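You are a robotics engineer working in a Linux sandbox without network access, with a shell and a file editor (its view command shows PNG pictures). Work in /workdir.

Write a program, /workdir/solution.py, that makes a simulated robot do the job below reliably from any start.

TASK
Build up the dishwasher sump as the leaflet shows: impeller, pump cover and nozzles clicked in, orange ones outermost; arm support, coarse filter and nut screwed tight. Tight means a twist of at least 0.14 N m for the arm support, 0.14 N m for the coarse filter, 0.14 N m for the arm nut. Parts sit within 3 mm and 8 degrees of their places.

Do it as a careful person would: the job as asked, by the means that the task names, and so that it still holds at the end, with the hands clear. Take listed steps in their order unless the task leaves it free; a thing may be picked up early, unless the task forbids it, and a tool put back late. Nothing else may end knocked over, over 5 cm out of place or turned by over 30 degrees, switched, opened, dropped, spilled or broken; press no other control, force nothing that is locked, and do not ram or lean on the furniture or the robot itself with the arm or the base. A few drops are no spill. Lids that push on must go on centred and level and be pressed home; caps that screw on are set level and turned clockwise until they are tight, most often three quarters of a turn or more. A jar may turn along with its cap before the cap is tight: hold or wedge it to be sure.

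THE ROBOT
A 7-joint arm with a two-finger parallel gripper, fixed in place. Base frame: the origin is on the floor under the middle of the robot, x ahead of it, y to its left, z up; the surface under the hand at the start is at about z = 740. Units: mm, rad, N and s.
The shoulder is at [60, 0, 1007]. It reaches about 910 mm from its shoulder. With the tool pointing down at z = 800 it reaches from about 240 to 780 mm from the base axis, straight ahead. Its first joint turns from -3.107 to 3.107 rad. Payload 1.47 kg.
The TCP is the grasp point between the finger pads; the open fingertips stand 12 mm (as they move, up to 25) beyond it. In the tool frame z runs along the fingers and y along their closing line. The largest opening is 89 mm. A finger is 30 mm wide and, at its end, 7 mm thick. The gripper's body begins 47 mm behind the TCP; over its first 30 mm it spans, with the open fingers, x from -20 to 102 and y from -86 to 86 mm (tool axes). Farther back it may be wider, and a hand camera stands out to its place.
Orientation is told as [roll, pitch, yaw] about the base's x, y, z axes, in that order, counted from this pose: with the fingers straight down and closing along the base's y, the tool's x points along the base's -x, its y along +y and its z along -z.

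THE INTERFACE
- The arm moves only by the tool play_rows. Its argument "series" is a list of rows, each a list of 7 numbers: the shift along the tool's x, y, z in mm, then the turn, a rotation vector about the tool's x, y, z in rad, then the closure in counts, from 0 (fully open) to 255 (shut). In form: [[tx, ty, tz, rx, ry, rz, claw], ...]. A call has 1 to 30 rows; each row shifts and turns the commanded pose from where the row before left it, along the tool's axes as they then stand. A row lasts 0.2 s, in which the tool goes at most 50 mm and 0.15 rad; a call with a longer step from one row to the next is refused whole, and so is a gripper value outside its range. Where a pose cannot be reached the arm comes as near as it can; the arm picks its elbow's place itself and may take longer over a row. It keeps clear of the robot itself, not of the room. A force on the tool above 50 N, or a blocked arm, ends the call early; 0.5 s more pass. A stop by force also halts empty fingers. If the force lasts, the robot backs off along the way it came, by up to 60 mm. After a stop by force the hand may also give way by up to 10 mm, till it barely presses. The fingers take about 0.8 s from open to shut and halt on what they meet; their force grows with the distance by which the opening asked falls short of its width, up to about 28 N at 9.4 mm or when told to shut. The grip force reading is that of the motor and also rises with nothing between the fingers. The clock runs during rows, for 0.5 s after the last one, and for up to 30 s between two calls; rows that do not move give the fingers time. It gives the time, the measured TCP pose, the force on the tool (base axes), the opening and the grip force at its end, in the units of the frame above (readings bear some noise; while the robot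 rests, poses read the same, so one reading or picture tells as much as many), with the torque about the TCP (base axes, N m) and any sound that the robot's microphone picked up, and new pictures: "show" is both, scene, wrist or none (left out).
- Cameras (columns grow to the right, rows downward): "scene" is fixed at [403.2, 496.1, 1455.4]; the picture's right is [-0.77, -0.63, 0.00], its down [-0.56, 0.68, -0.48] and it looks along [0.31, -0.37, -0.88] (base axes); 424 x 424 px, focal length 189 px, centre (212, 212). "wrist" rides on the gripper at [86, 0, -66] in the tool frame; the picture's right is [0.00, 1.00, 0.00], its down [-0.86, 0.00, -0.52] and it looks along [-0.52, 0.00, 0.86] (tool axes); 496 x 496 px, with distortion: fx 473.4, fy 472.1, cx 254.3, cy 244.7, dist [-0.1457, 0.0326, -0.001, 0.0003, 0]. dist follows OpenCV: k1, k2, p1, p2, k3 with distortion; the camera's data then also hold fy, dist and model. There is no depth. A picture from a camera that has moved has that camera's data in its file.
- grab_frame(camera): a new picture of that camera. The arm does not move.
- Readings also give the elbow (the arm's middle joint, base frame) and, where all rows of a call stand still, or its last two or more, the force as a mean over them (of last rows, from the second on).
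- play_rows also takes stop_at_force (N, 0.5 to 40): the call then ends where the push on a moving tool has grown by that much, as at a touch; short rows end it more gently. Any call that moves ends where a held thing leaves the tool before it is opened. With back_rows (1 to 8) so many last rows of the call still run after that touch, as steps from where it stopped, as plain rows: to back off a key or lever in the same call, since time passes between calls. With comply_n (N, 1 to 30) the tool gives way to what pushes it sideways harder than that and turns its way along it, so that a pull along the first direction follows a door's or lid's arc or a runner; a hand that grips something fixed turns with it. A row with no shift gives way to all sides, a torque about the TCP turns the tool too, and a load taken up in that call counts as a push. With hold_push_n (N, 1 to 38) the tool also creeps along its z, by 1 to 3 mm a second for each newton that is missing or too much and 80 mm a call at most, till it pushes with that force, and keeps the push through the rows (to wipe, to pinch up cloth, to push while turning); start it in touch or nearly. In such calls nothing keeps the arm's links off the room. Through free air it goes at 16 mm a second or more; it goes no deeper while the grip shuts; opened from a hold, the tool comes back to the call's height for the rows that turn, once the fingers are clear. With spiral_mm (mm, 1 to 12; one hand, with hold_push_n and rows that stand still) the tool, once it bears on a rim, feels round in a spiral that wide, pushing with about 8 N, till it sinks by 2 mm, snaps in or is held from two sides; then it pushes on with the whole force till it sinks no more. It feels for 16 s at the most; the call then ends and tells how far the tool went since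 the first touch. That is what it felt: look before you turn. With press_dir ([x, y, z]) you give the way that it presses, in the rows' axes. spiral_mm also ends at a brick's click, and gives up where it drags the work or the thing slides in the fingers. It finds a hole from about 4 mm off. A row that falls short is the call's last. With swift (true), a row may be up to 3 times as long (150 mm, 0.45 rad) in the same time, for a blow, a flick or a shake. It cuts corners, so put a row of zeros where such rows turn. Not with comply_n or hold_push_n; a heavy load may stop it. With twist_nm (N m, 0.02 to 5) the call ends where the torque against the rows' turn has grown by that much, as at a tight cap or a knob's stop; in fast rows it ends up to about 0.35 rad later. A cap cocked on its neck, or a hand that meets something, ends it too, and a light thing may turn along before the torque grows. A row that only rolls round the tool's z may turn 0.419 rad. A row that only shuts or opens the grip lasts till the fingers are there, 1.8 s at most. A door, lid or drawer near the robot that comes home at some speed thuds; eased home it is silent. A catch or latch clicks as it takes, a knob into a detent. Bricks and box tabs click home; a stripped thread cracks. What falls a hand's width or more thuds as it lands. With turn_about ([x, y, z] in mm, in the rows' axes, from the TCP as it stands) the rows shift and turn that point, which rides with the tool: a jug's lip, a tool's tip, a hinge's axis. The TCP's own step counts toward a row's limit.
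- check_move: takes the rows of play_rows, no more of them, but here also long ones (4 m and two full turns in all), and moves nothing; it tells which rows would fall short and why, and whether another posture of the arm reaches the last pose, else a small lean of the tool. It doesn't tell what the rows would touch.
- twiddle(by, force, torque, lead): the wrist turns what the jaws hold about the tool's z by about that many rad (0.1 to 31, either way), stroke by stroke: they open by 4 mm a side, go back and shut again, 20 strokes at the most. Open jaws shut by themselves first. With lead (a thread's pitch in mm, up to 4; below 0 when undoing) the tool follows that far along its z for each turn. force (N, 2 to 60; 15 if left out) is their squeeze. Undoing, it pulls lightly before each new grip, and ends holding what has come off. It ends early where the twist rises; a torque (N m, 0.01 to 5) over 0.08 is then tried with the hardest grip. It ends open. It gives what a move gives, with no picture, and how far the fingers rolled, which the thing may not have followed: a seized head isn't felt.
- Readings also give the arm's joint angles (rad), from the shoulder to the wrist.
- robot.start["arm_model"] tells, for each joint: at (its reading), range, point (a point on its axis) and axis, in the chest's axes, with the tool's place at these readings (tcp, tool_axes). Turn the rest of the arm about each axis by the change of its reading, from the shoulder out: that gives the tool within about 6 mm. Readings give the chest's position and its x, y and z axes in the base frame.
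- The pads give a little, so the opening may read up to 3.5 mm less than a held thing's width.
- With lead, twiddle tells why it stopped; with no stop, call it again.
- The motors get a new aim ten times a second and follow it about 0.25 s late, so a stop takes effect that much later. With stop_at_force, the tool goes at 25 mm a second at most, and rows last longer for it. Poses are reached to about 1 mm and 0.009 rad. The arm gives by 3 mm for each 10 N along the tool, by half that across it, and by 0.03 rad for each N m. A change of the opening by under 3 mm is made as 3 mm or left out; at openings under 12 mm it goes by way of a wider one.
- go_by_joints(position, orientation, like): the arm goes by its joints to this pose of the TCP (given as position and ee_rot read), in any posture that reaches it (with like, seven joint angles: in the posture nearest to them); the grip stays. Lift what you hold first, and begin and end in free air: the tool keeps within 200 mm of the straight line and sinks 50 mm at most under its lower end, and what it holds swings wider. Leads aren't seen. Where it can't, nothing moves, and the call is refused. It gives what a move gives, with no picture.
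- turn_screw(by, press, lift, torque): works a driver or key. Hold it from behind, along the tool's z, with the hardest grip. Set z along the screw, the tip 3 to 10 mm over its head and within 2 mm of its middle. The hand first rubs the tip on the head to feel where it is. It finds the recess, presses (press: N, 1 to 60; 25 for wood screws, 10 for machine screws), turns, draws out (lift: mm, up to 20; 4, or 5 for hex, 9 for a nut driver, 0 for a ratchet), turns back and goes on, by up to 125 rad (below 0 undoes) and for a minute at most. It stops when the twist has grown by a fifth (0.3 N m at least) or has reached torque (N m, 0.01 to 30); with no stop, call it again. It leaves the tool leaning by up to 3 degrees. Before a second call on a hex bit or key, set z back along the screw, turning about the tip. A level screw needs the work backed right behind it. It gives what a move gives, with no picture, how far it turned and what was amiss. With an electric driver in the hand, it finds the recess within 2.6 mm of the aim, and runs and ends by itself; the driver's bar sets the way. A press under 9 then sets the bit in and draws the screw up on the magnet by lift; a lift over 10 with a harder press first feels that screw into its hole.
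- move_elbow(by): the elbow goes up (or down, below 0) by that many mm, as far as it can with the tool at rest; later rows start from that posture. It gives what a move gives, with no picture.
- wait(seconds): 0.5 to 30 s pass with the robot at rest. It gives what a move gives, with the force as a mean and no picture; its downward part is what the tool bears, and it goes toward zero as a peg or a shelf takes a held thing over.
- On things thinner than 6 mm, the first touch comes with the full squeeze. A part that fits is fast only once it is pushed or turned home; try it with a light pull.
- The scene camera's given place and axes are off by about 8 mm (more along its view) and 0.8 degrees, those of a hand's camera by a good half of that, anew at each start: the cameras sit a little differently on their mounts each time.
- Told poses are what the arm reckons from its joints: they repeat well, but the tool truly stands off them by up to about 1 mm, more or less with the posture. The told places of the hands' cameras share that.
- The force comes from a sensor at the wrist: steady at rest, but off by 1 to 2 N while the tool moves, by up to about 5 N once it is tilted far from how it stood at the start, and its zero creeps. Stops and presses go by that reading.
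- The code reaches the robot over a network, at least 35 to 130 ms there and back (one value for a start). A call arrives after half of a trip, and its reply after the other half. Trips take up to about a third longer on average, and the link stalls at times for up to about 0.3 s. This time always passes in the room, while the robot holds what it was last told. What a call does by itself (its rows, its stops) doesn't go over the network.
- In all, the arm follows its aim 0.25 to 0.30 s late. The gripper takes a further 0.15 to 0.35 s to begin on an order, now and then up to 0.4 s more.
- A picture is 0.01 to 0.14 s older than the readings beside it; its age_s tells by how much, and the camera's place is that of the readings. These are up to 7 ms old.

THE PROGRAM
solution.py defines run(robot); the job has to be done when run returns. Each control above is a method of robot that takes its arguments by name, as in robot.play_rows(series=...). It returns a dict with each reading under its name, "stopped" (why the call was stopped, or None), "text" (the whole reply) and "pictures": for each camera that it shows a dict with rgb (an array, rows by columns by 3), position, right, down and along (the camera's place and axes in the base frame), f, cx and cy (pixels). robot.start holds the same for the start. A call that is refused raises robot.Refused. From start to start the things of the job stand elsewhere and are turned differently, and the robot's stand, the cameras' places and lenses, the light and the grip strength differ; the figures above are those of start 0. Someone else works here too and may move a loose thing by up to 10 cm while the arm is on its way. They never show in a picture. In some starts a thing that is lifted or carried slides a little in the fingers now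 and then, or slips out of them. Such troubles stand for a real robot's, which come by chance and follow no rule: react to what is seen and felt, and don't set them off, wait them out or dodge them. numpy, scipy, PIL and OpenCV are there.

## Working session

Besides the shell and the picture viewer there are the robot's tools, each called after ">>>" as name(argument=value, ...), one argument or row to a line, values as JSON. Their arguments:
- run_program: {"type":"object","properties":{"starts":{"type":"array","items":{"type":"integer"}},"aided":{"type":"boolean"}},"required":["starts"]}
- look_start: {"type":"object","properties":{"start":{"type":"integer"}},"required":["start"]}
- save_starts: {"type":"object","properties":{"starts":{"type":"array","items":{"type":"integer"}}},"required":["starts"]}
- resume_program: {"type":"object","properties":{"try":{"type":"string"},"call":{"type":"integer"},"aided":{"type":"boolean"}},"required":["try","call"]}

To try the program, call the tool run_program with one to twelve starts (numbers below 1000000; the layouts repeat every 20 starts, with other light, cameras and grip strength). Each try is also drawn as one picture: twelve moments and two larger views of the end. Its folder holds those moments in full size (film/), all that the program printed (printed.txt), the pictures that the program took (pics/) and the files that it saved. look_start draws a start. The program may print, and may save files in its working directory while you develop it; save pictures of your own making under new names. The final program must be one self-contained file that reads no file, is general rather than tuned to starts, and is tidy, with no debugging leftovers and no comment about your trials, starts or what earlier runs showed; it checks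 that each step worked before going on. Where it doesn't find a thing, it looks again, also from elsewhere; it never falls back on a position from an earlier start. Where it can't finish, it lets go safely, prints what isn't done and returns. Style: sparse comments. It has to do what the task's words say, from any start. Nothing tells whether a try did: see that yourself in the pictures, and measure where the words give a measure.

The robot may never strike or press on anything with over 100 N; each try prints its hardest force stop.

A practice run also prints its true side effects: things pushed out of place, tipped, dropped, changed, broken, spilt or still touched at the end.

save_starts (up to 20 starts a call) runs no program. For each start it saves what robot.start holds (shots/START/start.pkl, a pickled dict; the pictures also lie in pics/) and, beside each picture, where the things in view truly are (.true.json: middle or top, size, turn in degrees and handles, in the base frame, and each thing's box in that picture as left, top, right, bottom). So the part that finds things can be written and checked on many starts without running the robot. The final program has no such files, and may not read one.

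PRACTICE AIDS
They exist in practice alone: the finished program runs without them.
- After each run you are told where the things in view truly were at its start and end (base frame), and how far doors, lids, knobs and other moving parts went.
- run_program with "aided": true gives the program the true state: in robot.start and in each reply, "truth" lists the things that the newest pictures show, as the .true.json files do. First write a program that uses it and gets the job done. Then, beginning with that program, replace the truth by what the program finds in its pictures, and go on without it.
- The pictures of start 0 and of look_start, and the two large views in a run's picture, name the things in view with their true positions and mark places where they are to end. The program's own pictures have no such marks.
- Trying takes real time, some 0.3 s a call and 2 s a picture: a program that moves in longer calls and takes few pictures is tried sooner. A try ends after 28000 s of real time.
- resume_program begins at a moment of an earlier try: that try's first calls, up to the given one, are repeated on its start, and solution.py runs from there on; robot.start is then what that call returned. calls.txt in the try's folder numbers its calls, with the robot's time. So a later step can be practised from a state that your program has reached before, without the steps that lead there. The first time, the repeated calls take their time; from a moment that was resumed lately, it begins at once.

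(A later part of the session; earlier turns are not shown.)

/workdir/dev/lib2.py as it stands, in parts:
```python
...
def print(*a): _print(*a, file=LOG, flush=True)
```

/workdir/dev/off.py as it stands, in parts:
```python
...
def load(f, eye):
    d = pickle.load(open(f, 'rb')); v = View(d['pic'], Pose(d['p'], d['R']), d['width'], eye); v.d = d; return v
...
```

```bash
cd /workdir/dev && cat src/g_work.py
```

```text
THINGS = [name for name in SHAPES if not name.endswith(' nozzle')] + ['blue nozzle'] * 4 + ['orange nozzle'] * 2

EASY_REACH = 470


def drawn_in(polar, pull, height):
    """A polar pose brought to a height, and nearer to an easy reach."""
    return np.r_[polar[0] + np.clip(EASY_REACH - polar[0], -pull, pull), polar[1], height, polar[3:]]


class Barred(Trouble):
    """There is no free way to a pose."""


class Bench:
    """The robot at its table: it gets about, and keeps track of where things are."""

    def __init__(self, robot):
        self.arm, self.eye = Arm(robot), Eye()
        self.chain, self.level = self.arm.chain, TABLE
        self.held = self.table = self.wood = None
        self.shunned, self.last_seen = [], {}

    def named(self, name):
        return [body for body in self.eye.bodies if body.name == name]

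    def forget(self, body):
        self.eye.bodies.remove(body)
        self.last_seen[body.name] = body.middle

    def space(self, *without):
        return Space([body for body in self.eye.bodies if body not in (self.held, *without)], self.chain, self.level)

    def planner(self, body):
        return Planner(body, self.space(body), self.table, self.shunned)

    def look(self, reply=None):
        if not (reply and reply.get('pictures')):
            reply = self.arm.play([], 1, show='wrist')
        return View(reply['pictures']['wrist'], self.arm.pose, self.arm.width, self.eye)

    def ways(self, goal):
        """Lists of polar waypoints from here to the goal, short ones first."""
        here, there = self.chain.polar(self.arm.aim), self.chain.polar(goal)
        yield here, there
        top = min(max(here[2], there[2]), self.level + 330)
        for rise, pull in (0, 0), (30, 0), (70, 0), (30, 50), (120, 0), (70, 110), (130, 110), (0, 200), (200, 200):
            up, over = (drawn_in(end, pull, top + rise) for end in (here, there))
            yield from ((here, over, there), (here, up, there), (here, up, over, there))
            if pull > 100:
                yield here, up, up * [1, 1, 1, 0, 0, 1], over * [1, 1, 1, 0, 0, 1], over, there

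    def travel(self, *goals):
        """Takes the tool to the first goal that a free way leads to; gives its number and the view from there."""
        load = self.held and self.held.local.out(self.held.shape.skin[::4])
        space = self.space()
        goals = [(i, goal) for i, goal in enumerate(goals) if self.chain.solve(goal) is not None]
        for attempt in range(2 * bool(goals)):
            if attempt:
                self.unwind(space, load)
            for i, goal, way in ((i, goal, way) for i, goal in goals for way in self.ways(goal)):
                legs = [self.chain.arc(a, b) for a, b in zip(way, way[1:]) if np.abs(a - b).max() > 1e-6]
                poses = [self.arm.aim] + sum(legs, [])
                if space.passable(poses, self.arm.width, load) and space.reachable(poses[2::2], self.arm.q):
                    log('way', len(way), way[1][2], self.arm.q)  #dev
                    rows = sum((leg[1::2] + leg[-1:] for leg in legs), [])
                    reply = self.check(self.arm.follow(rows, 1, show='wrist'))
                    if norm(self.arm.pose.p - goal.p) < 6 and norm(rotvec(self.arm.pose.R.T @ goal.R)) < 0.04:
                        log('landed', self.arm.pose.p - self.arm.aim.p)  #dev
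                        self.arm.settle()
                        return i, self.look(reply)
                    break
        raise Barred('the way is barred')

    def unwind(self, space, load):
        """Brings the arm to a plain posture high above the table."""
        log('unwind', self.arm.q)  #dev
        here = self.chain.polar(self.arm.pose)
        for rise, pull in (250, 200), (180, 100), (100, 0):
            up = drawn_in(here, pull, min(here[2] + rise, self.level + 380))
            poses = [self.arm.aim] + self.chain.arc(here, up)
            if space.passable(poses, self.arm.width, load):
                self.check(self.arm.follow(poses[2::2]))
                break
        polar = np.r_[EASY_REACH, here[1], self.level + 340, 0, 0, np.clip(here[5], -2, 2)]
        plain = self.chain.solve(self.chain.placed(polar))
        shares, lifting = np.linspace(0, 1, 25)[:, None], np.array([0, -1, 0, -1, 0, 0, 0])
        for raised in (0, 0.3, 0.6):
            path = self.arm.q + shares * (plain - self.arm.q) + np.sin(np.pi * shares) * raised * lifting
            tools = [self.chain.forward(q)[0] for q in path]
            if all(space.round_tool(tool, self.arm.width, load) > 20 and space.round_links(q) > 20
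                   for tool, q in zip(tools, path)):
                for hops in ([24], [12, 24], range(4, 25, 4))[bool(raised):]:
                    with contextlib.suppress(Refusal):
                        for i in hops:
                            self.check(self.arm.jump(tools[i], path[i]))
                        return

    @staticmethod
    def check(reply):
        if reply['stopped']:
            raise Trouble(f'a move was {reply["stopped"]}')
        return reply

    def views_from(self, choices):
        """A view for each list of poses that holds one within reach."""
        views = []
        for poses in choices:
            with contextlib.suppress(Barred):
                views.append(self.travel(*poses)[1])
        return views

    def over(self, reach, angle, height, lean):
        """The tool's pose for a picture from above a spot on the table."""
        R = hand(angle, lean)
        return Pose(self.chain.base + reach * flat(angle) + Z * (self.level + height) - R @ CAMERA.p, R)

    def survey(self, shift=0.0):
        """Pictures of the whole table."""
        rings = (430, 0.35, range(100, -60, -38)), (690, 0.543, range(-56, 110, 26))
        return self.views_from([self.over(reach, np.radians(angle + shift), 490, lean)]
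                               for reach, lean, angles in rings for angle in angles)

    def look_round(self, spot):
        """Pictures of the table round a spot, which the fingers leave free."""
        reach, angle = self.chain.polar(Pose(spot))[:2]
        stands = [(far, height, np.clip(0.45 + np.arctan((reach - far) / height), 0, 0.9))
                  for height, far in ((380, np.clip(reach, 400, 700)), (420, np.clip(reach, 480, 620)))]
        return self.views_from([self.over(far, angle + aside / far, height, lean) for far, height, lean in stands]
                               for aside in (-45, 45))

    def look_closely(self, spot):
        """Pictures of a spot from three sides on which nothing hides it."""
        space, way = self.space(), bearing(spot - self.chain.base)
        sides = [[Pose(spot + Z * height, hand(way + angle)) for height in (105, 150, 200)]
                 for angle in np.linspace(2.4, -2.4, 7)]
        sides = [[tool for tool in tools if space.round_hand(tool, self.arm.width) > 15
                  and space.round_points(np.linspace(spot, tool.out(CAMERA.p), 40)[4:]) > 4] for tools in sides]
        sides = [tools for tools in sides if tools]
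        return self.views_from(sum(sides[first:first + 2], []) for first in range(0, len(sides), 2 + len(sides) // 7))

    def calibrate(self, sump, survey):
        """Measures the sump from all round, and with it the camera's mount and the table's height."""
        way = bearing(sump.middle - self.chain.base)
        spot = self.chain.base + flat(way) * min(norm((sump.middle - self.chain.base)[:2]), 590) + Z * self.level
        views = self.views_from([Pose(spot + Z * height, hand(way + angle))] for height, angles in
                                ((290, (0,)), (250, (-1.6, 1.6)), (160, (2.4, 0.8, -0.8, -2.4))) for angle in angles)
        if len(views) < 4:
            return
        moves = np.array([slide(X, 25), slide(Y, 25), spin(Z, 0.15)])
        pose, _ = self.eye.fit(sump, views[:1], moves, fine=[slide(Z, 15)])
        pose, _ = self.eye.refine(sump, pose + Z * (self.level - pose.p[2]), views[:3], moves, 14, True)
        pose, _ = self.eye.refine(sump, pose, views, moves, 5, True)
        views += [view for view in survey if len(self.eye.outline(sump, pose, view)) > 200]
        sump.pose, share = self.eye.refine(sump, pose, views, np.array([*moves, slide(Z, 3)]), 3, True)
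        log('calibrated', sump.pose.p, sump.pose.yaw, share, self.eye.mount.p, rotvec(self.eye.mount.R) * 200)  #dev
        if share > 0.45:
            self.level, self.eye.calibrated = sump.pose.p[2], True

    def missing(self):
        names = list(THINGS)
        for body in self.eye.bodies:
            names.remove(body.name)
        return names

    def explore(self):
        """Finds the sump, and then all else."""
        self.arm.move(self.arm.pose + Z * max(0, self.level + 380 - self.arm.pose.p[2]), 45, 0)
        for shift in (0, 12, -9):
            self.eye.bodies, self.eye.mount = [], Pose()
            views = self.survey(shift)
            self.wood = table_tint(views)
            Chart(views, self.wood, self.level).find(self.eye, ['sump', 'leaflet'])
            for sump in self.named('sump'):
                self.calibrate(sump, views)
            if self.eye.calibrated:
                self.eye.bodies = self.named('sump')
                chart = Chart(views, self.wood, self.level)
                chart.find(self.eye, self.missing())
                self.table = chart.table
                log('missing', self.missing())  #dev
                return
        raise Trouble('the sump was not found')

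    def on_table(self, name, views):
        """The thing, if the views show it on the table."""
        found = views and Chart(views, self.wood, self.level, self.table).find(self.eye, [name])
        log('search', name, len(views), found and found[0].middle)  #dev
        return found[0] if found else None

    def measure(self, body, view):
        """Fits a body that is at rest; tells whether it is there."""
        shape, poses = body.shape, [body.pose]
        if len(self.eye.outline(body, body.pose, view)) < 25:
            return True
        if shape.small:
            poses += shape.all_rests(body.middle, body.skin()[:, 2].min())
        angle = min(12 / shape.radius, 0.45)
        fits = [self.eye.fit(body, [view], loose_moves(shape, pose, 7, angle), pose) for pose in poses]
        measured(fits)  #dev
        pose, share = max(fits, key=lambda fit: fit[1] + 0.08 * (fit is fits[0]))
        if shape.period and shape.radius < 70:
            fine = loose_moves(shape, pose, 3, 0.1)
            pose, share = self.eye.fit(body, [view], [spin(pose.axis, shape.period / 2)], pose, fine)
        report('measure', self, body, pose, share, view)  #dev
        if share > 0.3:
            body.pose = pose
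        return share > 0.3


class Handler(Bench):
    """Picks parts up, measures them in the fingers and puts them down."""

    @staticmethod
    def hover_distance(body, grasp):
        depth = fingertip(grasp.opening) - grasp.tool.into(body.shape.skin)[:, 2].min()
        return np.clip(depth + 16, 45, 80)

    def take(self, body, grasp):
        """Grips the body where it is; tells False if it has to be planned for anew."""
        before = self.origin = body.pose
        tool = before @ grasp.tool
        self.arm.grip(grasp.opening)
        self.shunned.append(tool)
        if not self.measure(body, self.travel(tool.back(self.hover_distance(body, grasp)))[1]):
            self.forget(body)
            return False
        if norm(body.pose.out(grasp.tool.p) - tool.p) > 5 or norm(rotvec(before.R.T @ body.pose.R)) > 0.12:
            self.shunned.pop()
            return False
        self.close_on(body, grasp)
        self.shunned.pop()
        probe(self, 'closed')  #dev
        return True

    def lift(self, by):
        self.check(self.arm.move(self.arm.pose + Z * by, 15, 0))

    def close_on(self, body, grasp):
        """Closes the fingers on the body; for a very low hold they first feel down to its foot."""
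        tool, distance = body.pose @ grasp.tool, self.hover_distance(body, grasp)
        self.arm.move(tool.back(distance - 14), rest=0)
        blocked = self.arm.move(tool, 10, stop_at_force=9)['stopped']
        if not blocked:
            if grasp.hold.high - grasp.hold.low < 4:
                self.arm.move(tool + Z * -5, 1, stop_at_force=2)
            self.arm.grip(0)
        if blocked or abs(self.arm.width + 0.5 - grasp.hold.width) > 3.5:
            self.arm.grip(grasp.opening)
            self.arm.move(tool.back(distance))
            raise Trouble(f'the fingers did not close on the {body.name}')
        self.held, self.grasp = body, grasp
        body.ride(self.arm)
        body.local = body.local + -body.local.out(X * grasp.hold.along + Z * grasp.hold.high)[1] * Y

    def measure_load(self, view):
        """Fits the held body, which may have slid or turned between the pads; a small change is the likelier one."""
        body, (x, y, z) = self.held, self.arm.pose.R.T
        fine = [slide(y, 1)] + [spin(body.pose.axis, 0.03)] * bool(body.shape.period)
        tip = spin(y, 0.2) + slide(np.cross(y, body.middle - self.arm.pose.back(-15).p), 0.2)
        fits = []
        for moves in [slide(x, 2)], [slide(z, 9), tip], [slide(x, 7), slide(z, 9), spin(y, 0.2)]:
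            pose, share = self.eye.fit(body, [view], moves, fine=fine)
            report(('still', 'sunk', 'slid')[len(fits)], self, body, pose, share, view)  #dev
            shift = np.abs((pose.out(body.shape.middle) - body.middle) @ self.arm.pose.R)
            change = shift @ [0.03 if self.grasp.lean else 0.07, 0, 0.02] + 0.6 * between(pose.axis, body.pose.axis)
            fits.append((share - change, pose))
        log('load', [round(fit[0], 2) for fit in fits])  #dev
        body.pose = max(fits, key=lambda fit: fit[0])[1]

    def release(self, by=8):
        body, self.held = self.held, None
        body.ride(None)
        self.arm.grip(self.grasp.hold.opened(by))
        self.arm.move(self.arm.pose.back(self.hover_distance(body, self.grasp)), 15, 0)

    def put_down(self, *poses):
        """Sets the held body on the table in the first of the poses that it can be brought to."""
        body = self.held
        goals = [tipped(body.shape, self.grasp, pose) for pose in poses]
        i, view = self.travel(*((goal + Z * 35) @ body.local.inverse() for goal in goals))
        self.measure_load(view)
        tool = goals[i] @ body.local.inverse()
        self.check(self.arm.move(tool + Z * 12, rest=0))
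        self.arm.move(tool + Z * -5, 3, stop_at_force=3)
        log('put down', body.pose.p - poses[i].p)  #dev
        self.release(10)
        body.pose = poses[i]

    def drag(self, pose):
        self.arm.move(pose @ self.held.local.inverse(), 5, stop_at_force=8)
        self.release()

    def holding(self):
        """Whether the fingers still hold their load; a lost one will be looked for."""
        if self.held:
            self.arm.play([], 3)
            if self.arm.width < self.grasp.hold.width - 5:
                self.held.ride(None)
                self.forget(self.held)
                log('LOST', self.held.name, self.held.middle)  #dev
                print(f'The {self.held.name} has slipped out of the fingers.')
                self.held = None
                self.arm.grip(self.grasp.opening)
        return bool(self.held)

    def set_aside(self):
        """Empties the hand: what it holds goes back where it came from, or to another bare place."""
        if self.holding():
            body = self.held
            self.arm.move(self.arm.pose + Z * np.clip(self.level + 170 - body.pose.p[2], 0, 110), 12, 0)
            planner, tilt = self.planner(body), min(body.shape.tilts, key=lambda tilt: abs(abs(self.grasp.lean) - tilt))
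            self.put_down(*(pose for spot in planner.spots()[:5]
                            for _, pose in planner.rest_places(self.grasp, planner.rests(spot, tilt))[:1]), self.origin)
```

```bash
cd /workdir/dev && cat src/e_find.py
```

```text
def chroma(view):
    """Warmth, greenness and lightness of each pixel, as logarithms."""
    red, green, blue = np.log(cv2.GaussianBlur(view.rgb.astype(np.float32), (0, 0), 1.0) + 6).transpose(2, 0, 1)
    return np.dstack([red - blue, green - (red + blue) / 2, (red + green + blue) / 3])


def table_tint(views):
    """The wood's colour: that of the warmer pixels."""
    tints = np.vstack([chroma(view)[::4, ::4].reshape(-1, 3) for view in views])
    split = tints[:, 0].mean()
    for _ in range(8):
        warm = tints[:, 0] > split
        split = (np.median(tints[warm, 0]) + np.median(tints[~warm, 0])) / 2
    return np.median(tints[warm], axis=0)


def colours(view, wood):
    """How far each pixel is of each colour, from 0 to 1."""
    warm, green, light = (chroma(view) - wood).astype(np.float32).transpose(2, 0, 1)
    layers = {'blue': ramp(-warm, 0.56, 0.72), 'green': ramp(green, 0.1, 0.18),
              'red': ramp(-green, 0.16, 0.25) * ramp(warm, 0.1, 0.3)}
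    layers['orange'] = ramp(warm, 0.26, 0.42) * (1 - layers['red'])
    plain = 1 - np.max(list(layers.values()), axis=0)
    grey = ramp(-warm, 0.14, 0.28) * plain
    bare = plain - grey
    grey *= cv2.erode(plain, np.ones((5, 5)))
    layers['wood'] = bare * ramp(light, -0.57, -0.42) * ramp(warm, -0.16, -0.11)
    light -= cv2.blur(light * bare, (71, 71)) / (cv2.blur(bare, (71, 71)) + 0.01)
    white = grey * ramp(light, 0.0, 0.25)
    layers.update(grey=grey, white=white, dark=np.maximum(grey - white, bare * ramp(light, -0.5, -0.9)),
                  tan=bare * ramp(warm, -0.1, 0.25))
    return layers


def tint(eye, body, pose, view, layer):
    """How much of the body's visible surface has the layer's colour."""
    points = pose.out(body.shape.skin[::3])
    blockers = [(body.shape, pose)] + [(other.shape, other.pose) for other in eye.bodies]
    points = points[eye.unhidden(points, view, blockers)]
    column, row = np.round(view.project(points)).astype(int).T
    return layer[row, column].mean() if len(points) > 0.02 * len(body.shape.skin) else 0.0


def spill(body, pose, view, layer):
    """How much of the colour lies just outside the body, which tells a nozzle from the middle of the nut."""
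    hull = cv2.convexHull(np.float32(view.project(pose.out(body.shape.skin)))).reshape(1, -1, 2)
    return cv2.remap(layer, 1.45 * hull - 0.45 * hull.mean(1), None, cv2.INTER_LINEAR).mean()


def loose_moves(shape, pose, reach, angle):
    """The ways in which a resting thing may be off."""
    turns = shape.period or abs(pose.axis[2]) < 0.99
    return [slide(X, reach), slide(Y, reach)] + [spin(Z, angle)] * bool(turns)


def inset(table, point):
    """How far the point is inside the corners of the table."""
    return cv2.pointPolygonTest(np.float32(table), (float(point[0]), float(point[1])), True)


class Chart:
    """The table from above, put together from views; it finds things by their colour and outline."""
    CELL = 2.0
    LARGE = 'sump', 'filter screen', 'spray arm', 'leaflet', 'coarse filter', 'arm support', 'fine filter'

    def __init__(self, views, wood, level, table=None):
        self.views, self.level = views, level
        self.painted = [{name: np.uint8(255.5 * layer) for name, layer in colours(view, wood).items()}
                        for view in views]
        frames = [view.ground(np.array([[0, 0], [0, 1], [1, 0], [1, 1.0]]) * view.size, level)[:, :2] for view in views]
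        frames = [frame.clip(view.camera.p[:2] - 450, view.camera.p[:2] + 450) for frame, view in zip(frames, views)]
        self.corner = np.min(frames, axis=(0, 1))
        size = self.cell(np.max(frames, axis=(0, 1))) + 1
        self.layers = {name: np.zeros(size, np.float32) for name in self.painted[0]}
        weights = np.full(size, 1e-30, np.float32)
        for view, frame, painted in zip(views, frames, self.painted):
            patch = tuple(map(slice, self.cell(frame.min(0)), self.cell(frame.max(0))))
            spots = np.mgrid[patch].transpose(1, 2, 0) * self.CELL + self.corner
            points = np.dstack([spots, np.full(spots.shape[:2], level + 10)])
            weight = view.shows(points.reshape(-1, 3)).reshape(spots.shape[:2])
            weight = weight * np.exp(-norm(spots - view.camera.p[:2], axis=2) / 25)
            pixels = view.project(points).astype(np.float32)
            weights[patch] += weight
            for name, layer in painted.items():
                self.layers[name][patch] += weight / 255 * cv2.remap(layer, pixels, None, cv2.INTER_LINEAR)
        self.seen = weights > 1e-25
        nearest = tuple(distance_transform_edt(~self.seen, return_distances=False, return_indices=True))
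        self.layers = {name: (layer / weights)[nearest] for name, layer in self.layers.items()}
        self.layers['wood'] *= self.seen
        self.table = self.table_corners() if table is None else table

    def table_corners(self):
        bare = cv2.morphologyEx(np.uint8(self.layers['wood'] > 0.8), cv2.MORPH_OPEN, np.ones((7, 7)))
        labels = cv2.connectedComponents(cv2.dilate(bare, np.ones((31, 31))))[1] * bare
        cells = np.argwhere(labels == np.bincount(labels[labels > 0]).argmax())
        return cv2.boxPoints(cv2.minAreaRect(np.float32(cells))) * self.CELL + self.corner

    def fill(self, mask, points, value):
        return cv2.fillConvexPoly(mask, cv2.convexHull(self.cell(points)[:, ::-1].astype(np.int32)), value)

    def cell(self, points):
        return np.round((points[..., :2] - self.corner) / self.CELL).astype(int)

    def stencil(self, shape, pose):
        """Weights that set the shape's lower part, as seen from above, against its surroundings."""
        half = int(1.3 * shape.radius / self.CELL) + 8
        points = pose.out(shape.skin)
        height = np.minimum(points[:, 2:] - self.level, 110)
        cells = np.round(points[:, :2] * (1 + (height - 10) / 450) / self.CELL).astype(int) + half
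        whole, inner = np.zeros((2, 2 * half + 1, 2 * half + 1), np.uint8)
        whole[tuple(cells.T)] = inner[tuple(cells[height[:, 0] < 110].T)] = 1
        whole, inner = (cv2.fillConvexPoly(mask, cv2.convexHull(cv2.findNonZero(mask)), 1) if shape.main.core.any()
                        else cv2.morphologyEx(mask, cv2.MORPH_CLOSE, np.ones((3, 3))) for mask in (whole, inner))
        outer = cv2.dilate(inner, cv2.getStructuringElement(cv2.MORPH_ELLIPSE, (11, 11))) > whole
        return np.float32(inner / inner.sum() - outer / outer.sum())

    def seeds(self, shape, tilts, taken, count):
        """Resting poses at which the shape's colour stands out in its form."""
        free = np.ones(self.layers['wood'].shape, np.uint8)
        for body in taken:
            self.fill(free, body.skin(), 0)
        layer, found = self.layers[shape.colour] * free, []
        free &= self.fill(np.zeros_like(free), self.table, 1) & self.seen
        for tilt in tilts:
            span = 2 * np.pi if tilt % np.pi else shape.period * (shape.radius > 70)
            best, yaws = np.zeros((2, *layer.shape), np.float32)
            for yaw in np.arange(0, span or 0.1, np.pi / np.clip(shape.radius // 8, 4, 18)):
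                stencil = self.stencil(shape, shape.resting(np.zeros(2), yaw, tilt, self.level))
                score = cv2.filter2D(layer, -1, stencil, borderType=cv2.BORDER_REPLICATE) * free
                yaws[score > best] = yaw
                best = np.maximum(best, score)
            peaks = np.argwhere((best == maximum_filter(best, int(min(shape.radius, 80) / self.CELL))) & (best > 0.12))
            for i, j in sorted(peaks, key=lambda peak: -best[tuple(peak)])[:count]:
                spot = self.corner + self.CELL * np.array([i, j])
                ways = yaws[i, j] + np.array([0, np.pi] if span > 4 else [0])
                found += [(best[i, j], shape.resting(spot, way, tilt, self.level)) for way in ways]
        least = (0.2 if shape.small else 0.45) * max((score for score, _ in found), default=0)
        return [pose for score, pose in found if score > least]

    def nearest_views(self, body):
        points = body.skin()[::7]
        merit = [view.shows(points).mean() - norm(view.camera.p - body.middle) / 1000 for view in self.views]
        order = np.argsort(merit)[::-1][:2]
        return [i for i in order if i == order[0] or self.views[i].shows(points).mean() > 0.3]

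    def weigh(self, eye, body):
        """Fits the body to the views; tells how well its edges and its colour agree with them."""
        shape, chosen = body.shape, self.nearest_views(body)[:2 if eye.calibrated else 1]
        views = [self.views[i] for i in chosen]
        reach = min(5 + 0.2 * np.ptp(body.skin()[:, 2]) + 0.06 * shape.radius, 36)
        moves = loose_moves(shape, body.pose, reach, 25 / shape.radius)
        body.pose, share = eye.fit(body, views, moves, fine=[] if eye.calibrated else [slide(Z, 15)])
        if shape.period and shape.radius < 70:
            body.pose, share = eye.fit(body, views, [spin(body.pose.axis, shape.period / 2)], fine=moves[:2])
        points = body.skin()[::3]
        blockers = [(other.shape, other.pose) for other in eye.bodies if other is not body and not other.carrier]
        shown = np.any([eye.unhidden(points, view, blockers) for view in views], axis=0).mean()
        placed = np.mean([inset(self.table, point) > 0 for point in points[::len(points) // 40]])
        layers = [self.painted[i][shape.colour] / np.float32(255) for i in chosen[:1 + shape.small]]
        colour = max(tint(eye, body, body.pose, view, layer) for view, layer in zip(views, layers))
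        if shape.small and shape.colour == 'blue':
            colour -= 1.5 * spill(body, body.pose, views[0], layers[0])
        return share * placed * np.sqrt(ramp(colour, 0.15, 1) * ramp(shown, 0, 0.7))

    def find(self, eye, names):
        """Adds those of the named things that the chart shows to the eye's bodies."""
        names, found, kinds = list(names), [], 2 if len(names) > 1 else None
        for large in (*self.LARGE, None):
            guesses = []
            for name in sorted(set(names) & {large} if large else set(names)):
                for pose in self.seeds(SHAPES[name], SHAPES[name].tilts[:kinds], eye.bodies, names.count(name) + 3):
                    body = Body(name, pose)
                    guesses.append((self.weigh(eye, body), body))
            for merit, body in sorted(guesses, key=lambda guess: -guess[0]):
                clear = all(gap(body.skin()[::5] * [1, 1, 0], other.skin() * [1, 1, 0]) > 3 for other in eye.bodies
                            if other.name == body.name or norm(other.middle - body.middle) < 25)
                seen(body, merit, clear and body.name in names)  #dev
                if body.name in names and merit > 0.3 and clear:
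                    names.remove(body.name)
                    found.append(body)
                    eye.bodies.append(body)
            names = [name for name in names if name != large]
        return found


class Scan:
    """Finds a part that has fallen on to the sump or beside it, at any height and tilt."""
    SHIFTS, TIPS = [slide(X, 7), slide(Y, 7), slide(Z, 6)], [spin(X, 0.2), spin(Y, 0.2)]

    def __init__(self, eye, wood, name):
        self.eye, self.wood, self.body, self.shape = eye, wood, Body(name, Pose()), SHAPES[name]
        self.blockers = [(body.shape, body.pose) for body in eye.bodies]
        self.rise = min(self.shape.height / 2, self.shape.high[0])
        self.vivid = self.shape.colour not in ('white', 'grey', 'dark')
        self.known_edges = functools.cache(self.known_edges)

    def known_edges(self, view):
        """A mask of the edges that known bodies account for."""
        mask = np.zeros(view.size[::-1], np.uint8)
        for body in self.eye.bodies:
            edges = self.eye.outline(body, body.pose, view, 4000)
            ends = [view.project(body.pose.out(edges[:, :3] + side * body.shape.step * edges[:, 3:]))
                    for side in (-0.6, 0.6)]
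            cv2.polylines(mask, np.round(np.stack(ends, 1)).astype(np.int32), False, 1, 3)
        return mask

    def colour_votes(self, view, points):
        """How far a patch of the part's size and colour stands out at the points, known bodies apart."""
        size = 1.2 * self.shape.radius * view.focal[0] / np.median(norm(points - view.camera.p, axis=1))
        known = np.zeros(view.size[::-1], np.uint8)
        for other in self.eye.bodies:
            if other.shape.colour == self.shape.colour:
                skin = other.skin()
                known[tuple(view.project(skin[self.eye.unhidden(skin, view, self.blockers)]).astype(int).T[::-1])] = 1
        known = cv2.morphologyEx(known, cv2.MORPH_CLOSE, np.ones((11, 11)))
        layer = colours(view, self.wood)[self.shape.colour] * (1 - known)
        column, row = view.project(points).astype(int).T
        return (cv2.GaussianBlur(layer, (0, 0), size / 3) - 0.5 * cv2.GaussianBlur(layer, (0, 0), size))[row, column]

    def edge_votes(self, view, points):
        """How far a circle of the part's size runs round the points, known edges apart."""
        field = cv2.GaussianBlur(view.field(1) * (1 - self.known_edges(view))[..., None], (0, 0), 3)
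        votes = 0
        for angle in np.arange(24) * np.pi / 12:
            rim = points + (self.shape.high[0] - 1) * flat(angle)
            pixels = view.project(rim)
            twice = 2 * bearing((view.project(rim + flat(angle + np.pi / 2)) - pixels).T)
            column, row = np.clip(pixels, 0, view.size - 1).astype(int).T
            votes -= field[row, column, 0] * np.cos(twice) + field[row, column, 1] * np.sin(twice)
        return votes / 24

    def spots(self, sump, views):
        """The likeliest places for the part's middle, over the sump's surfaces and the table round it."""
        table = sump.pose.out(np.mgrid[-280:280:4, -220:220:4, 0:1].reshape(3, -1).T)
        points = np.vstack([table] + [body.skin() for body in self.eye.bodies if body is sump or body.carrier])
        points += Z * self.rise
        votes, voters = np.zeros((2, len(points)))
        for view in views:
            shown = self.eye.unhidden(points, view, self.blockers)
            votes[shown] += (self.colour_votes if self.vivid else self.edge_votes)(view, points[shown])
            voters += shown
        score, spots = votes / (voters + 0.7), []
        self.top = []  #dev
        while score.max() > 0.08 and len(spots) < 4:
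            spots.append(points[score.argmax()])
            self.top.append(score.max())  #dev
            score[norm(points - spots[-1], axis=1) < 1.5 * self.shape.radius] = 0
        return spots

    def leaning(self, middle, R=np.eye(3)):
        """Poses about a middle: upright, and leaning every way."""
        turns = [R] + [turn(flat(yaw) * 9 / self.shape.radius) @ R for yaw in np.arange(0, 6.2, np.pi / 5)]
        return [Pose(middle - R @ self.shape.middle, R) for R in turns]

    def polish(self, pose, views):
        """Fits all that is free about the pose."""
        moves = [*self.SHIFTS, spin(pose.R[:, 0], 0.3), spin(pose.R[:, 1], 0.3)]
        if self.shape.period:
            pose, _ = self.eye.fit(self.body, views[:2], [spin(pose.axis, self.shape.period / 2)], pose, self.SHIFTS)
            moves.append(spin(pose.axis, 0.1))
        for spread in 4, 2:
            pose, _ = self.eye.refine(self.body, pose, views, np.array(moves), spread)
        return pose

    def merit(self, pose, views, layers):
        """How well the part's edges and colour show at the pose, and no known body's."""
        body, counts, shares, new = self.body, [], [], []
        for view in views:
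            column, row = view.project(pose.out(self.eye.outline(body, pose, view)[:, :3])).astype(int).T
            counts.append(min(len(row), 60) + 1e-9)
            new += list(1 - self.known_edges(view)[row, column])
            play = np.array([slide(axis, 0.25) for axis in view.camera.R.T[:2]])
            shares.append(self.eye.refine(body, pose, [view], play, 1.5)[1])
        if sum(counts) < 30:
            return 0.0
        colour, stray = max((tint(self.eye, body, pose, view, layer), spill(body, pose, view, layer))
                            for view, layer in zip(views, layers))
        share = np.average(shares, weights=counts) + 0.12 * self.vivid * ramp(colour - stray, 0.4, 0.7)
        self.notes = np.average(shares, weights=counts), np.mean(new), colour, stray  #dev
        return share * ramp(sum(counts), 30, 110) * ramp(np.mean(new), 0.2, 0.5) * ramp(colour, 0.1, 0.4)

    def best(self, poses, views, floor, moves, fine=()):
        """The best fit above the floor that starts from any of the poses, and its merit."""
        views = sorted(views, key=lambda view: -len(self.eye.outline(self.body, poses[0], view)))[:4]
        layers = [colours(view, self.wood)[self.shape.colour if self.vivid else 'grey'] for view in views]
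        rough = [self.eye.fit(self.body, views[:3], moves, pose, fine) for pose in poses]
        fits = [self.polish(pose, views) for pose, _ in sorted(rough, key=lambda fit: -fit[1])[:8]]
        fits = [(pose, self.merit(pose, views, layers) * (pose.out(self.shape.skin)[:, 2].min() > floor - 3))
                for pose in fits]
        scanned(self, fits, views, poses)  #dev
        self.merit(max(fits, key=lambda fit: fit[1])[0], views, layers)  #dev
        return max(fits, key=lambda fit: fit[1])

    def over_seat(self, seat, step, views):
        """The best fit in the seat, or on the way down to it."""
        catch, travel, floor = step.catch / 2, step.travel / 2, seat.p[2]
        seated = self.best([seat + Z * catch], views, floor, [slide(X, 2), slide(Y, 2), slide(Z, catch + 2)])
        poses = self.leaning(seat.out(self.shape.middle) + Z * (travel + 5), seat.R)
        stuck = self.best(poses, views, floor, [slide(X, 9), slide(Y, 9), slide(Z, travel + 6)], self.TIPS)
        return max(seated, stuck, key=lambda fit: fit[1])

    def at_spot(self, spot, views):
        level = spot[2] - self.rise
        if len(self.shape.tilts) > 1:
            moves = [*self.SHIFTS[:2], spin(Z, 0.45)]
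            return self.best(self.shape.all_rests(spot, level), views, level - 20, moves, [slide(Z, 2)])
        return self.best(self.leaning(spot), views, level - 20, self.SHIFTS, self.TIPS)
```

```bash
cd /workdir/runs/039_start475; ls pics | grep png | sed -n '/^22[0-9]\|^23[0-9]\|^24\|^25/p' | tr '\n' ' '; python3 - <<'E'
import cv2, numpy as np, glob
fs=[f for f in sorted(glob.glob('pics/*_wrist.png')) if int(f[5:8]) in (227,230,231,242,243,247,248,249,250)]
ims=[cv2.imread(f) for f in fs]
for im,f in zip(ims,fs): cv2.putText(im,f[5:8],(5,20),0,0.7,(0,255,255),2)
while len(ims)%3: ims.append(ims[0]*0)
cv2.imwrite('/workdir/tmp/a.png',np.vstack([np.hstack(ims[i:i+3]) for i in range(0,len(ims),3)]))
E
```

```text
223_wrist.png 231_wrist.png 237_wrist.png 259_wrist.png 
```

View /workdir/tmp/a.png

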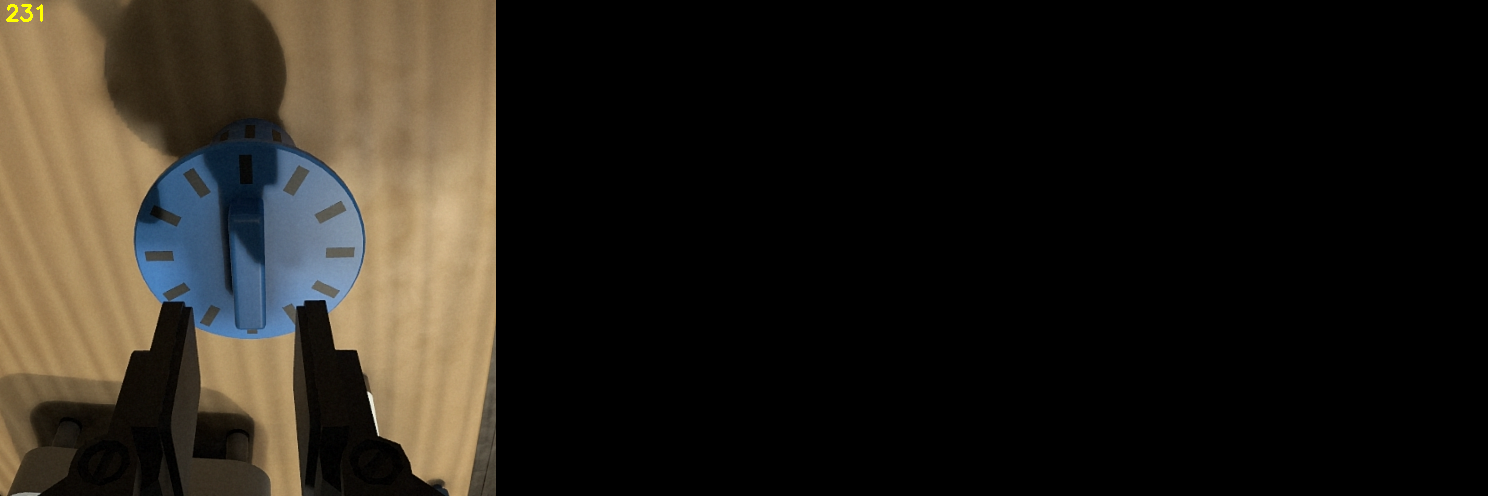

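```bash
cd /workdir/runs/039_start475; python3 - <<'E'
import cv2, numpy as np, glob, json
fs=sorted(glob.glob('pics/*_wrist.json'))
for i,f in enumerate(fs):
    j=json.load(open(f))
    if 55<i<90: print(i,f,np.round(j['position']))
print(j.keys())
E
ls /workdir/runs/039_start475/film
```

```text
56 pics/271_wrist.json [-107.  396. 1231.]
57 pics/273_wrist.json [ 172.  416. 1231.]
58 pics/274_wrist.json [ 404.  259. 1231.]
59 pics/275_wrist.json [ 490.   -7. 1232.]
60 pics/276_wrist.json [ 394. -269. 1230.]
61 pics/277_wrist.json [ 564. -468. 1231.]
62 pics/278_wrist.json [ 718. -199. 1232.]
63 pics/279_wrist.json [ 739.  109. 1231.]
64 pics/282_wrist.json [ 624.  396. 1230.]
65 pics/283_wrist.json [ 393.  604. 1230.]
66 pics/284_wrist.json [  95.  689. 1230.]
67 pics/285_wrist.json [-211.  635. 1230.]
68 pics/287_wrist.json [ 748.   80. 1120.]
69 pics/288_wrist.json [ 732.  169. 1120.]
70 pics/289_wrist.json [ 706.  209. 1119.]
71 pics/290_wrist.json [ 673.  292. 1120.]
72 pics/291_wrist.json [ 598.  120. 1119.]
73 pics/292_wrist.json [ 570.  207. 1120.]
74 pics/293_wrist.json [ 638.   -8. 1120.]
75 pics/294_wrist.json [ 632.   83. 1120.]
76 pics/296_wrist.json [675.   8. 961.]
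77 pics/298_wrist.json [587. -80. 916.]
78 pics/300_wrist.json [447. 342. 915.]
79 pics/301_wrist.json [604. 379. 960.]
80 pics/302_wrist.json [514. 245. 916.]
81 pics/305_wrist.json [414. 338. 916.]
82 pics/306_wrist.json [569. 381. 916.]
83 pics/307_wrist.json [484. 244. 916.]
84 pics/309_wrist.json [ 602.  219. 1005.]
85 pics/310_wrist.json [ 762.  204. 1007.]
86 pics/311_wrist.json [ 634.  106. 1007.]
87 pics/312_wrist.json [  30.  430. 1230.]
88 pics/314_wrist.json [ 300.  357. 1230.]
89 pics/315_wrist.json [ 468.  132. 1230.]
dict_keys(['position', 'right', 'down', 'along', 'f', 'cx', 'cy', 'fy', 'dist', 'model', 'age_s'])
00_0s.png
01_51s.png
02_93s.png
03_135s.png
04_173s.png
05_243s.png
06_315s.png
07_437s.png
08_544s.png
09_766s.png
10_896s.png
11_1005s.png
```

```bash
cd /workdir/runs/039_start475; python3 - <<'E'
import cv2, numpy as np, glob, json
fs=sorted(glob.glob('pics/*_wrist.png'))
sel=[fs[i] for i in (52,53,54,55,64,65,66,78,79,80,71,73)]
ims=[cv2.imread(f) for f in sel]
for im,f in zip(ims,sel): cv2.putText(im,f[5:8],(5,20),0,0.7,(0,255,255),2)
cv2.imwrite('/workdir/tmp/a.png',np.vstack([np.hstack(ims[i:i+4]) for i in range(0,len(ims),4)]))
E
```

```text
(no output)
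```

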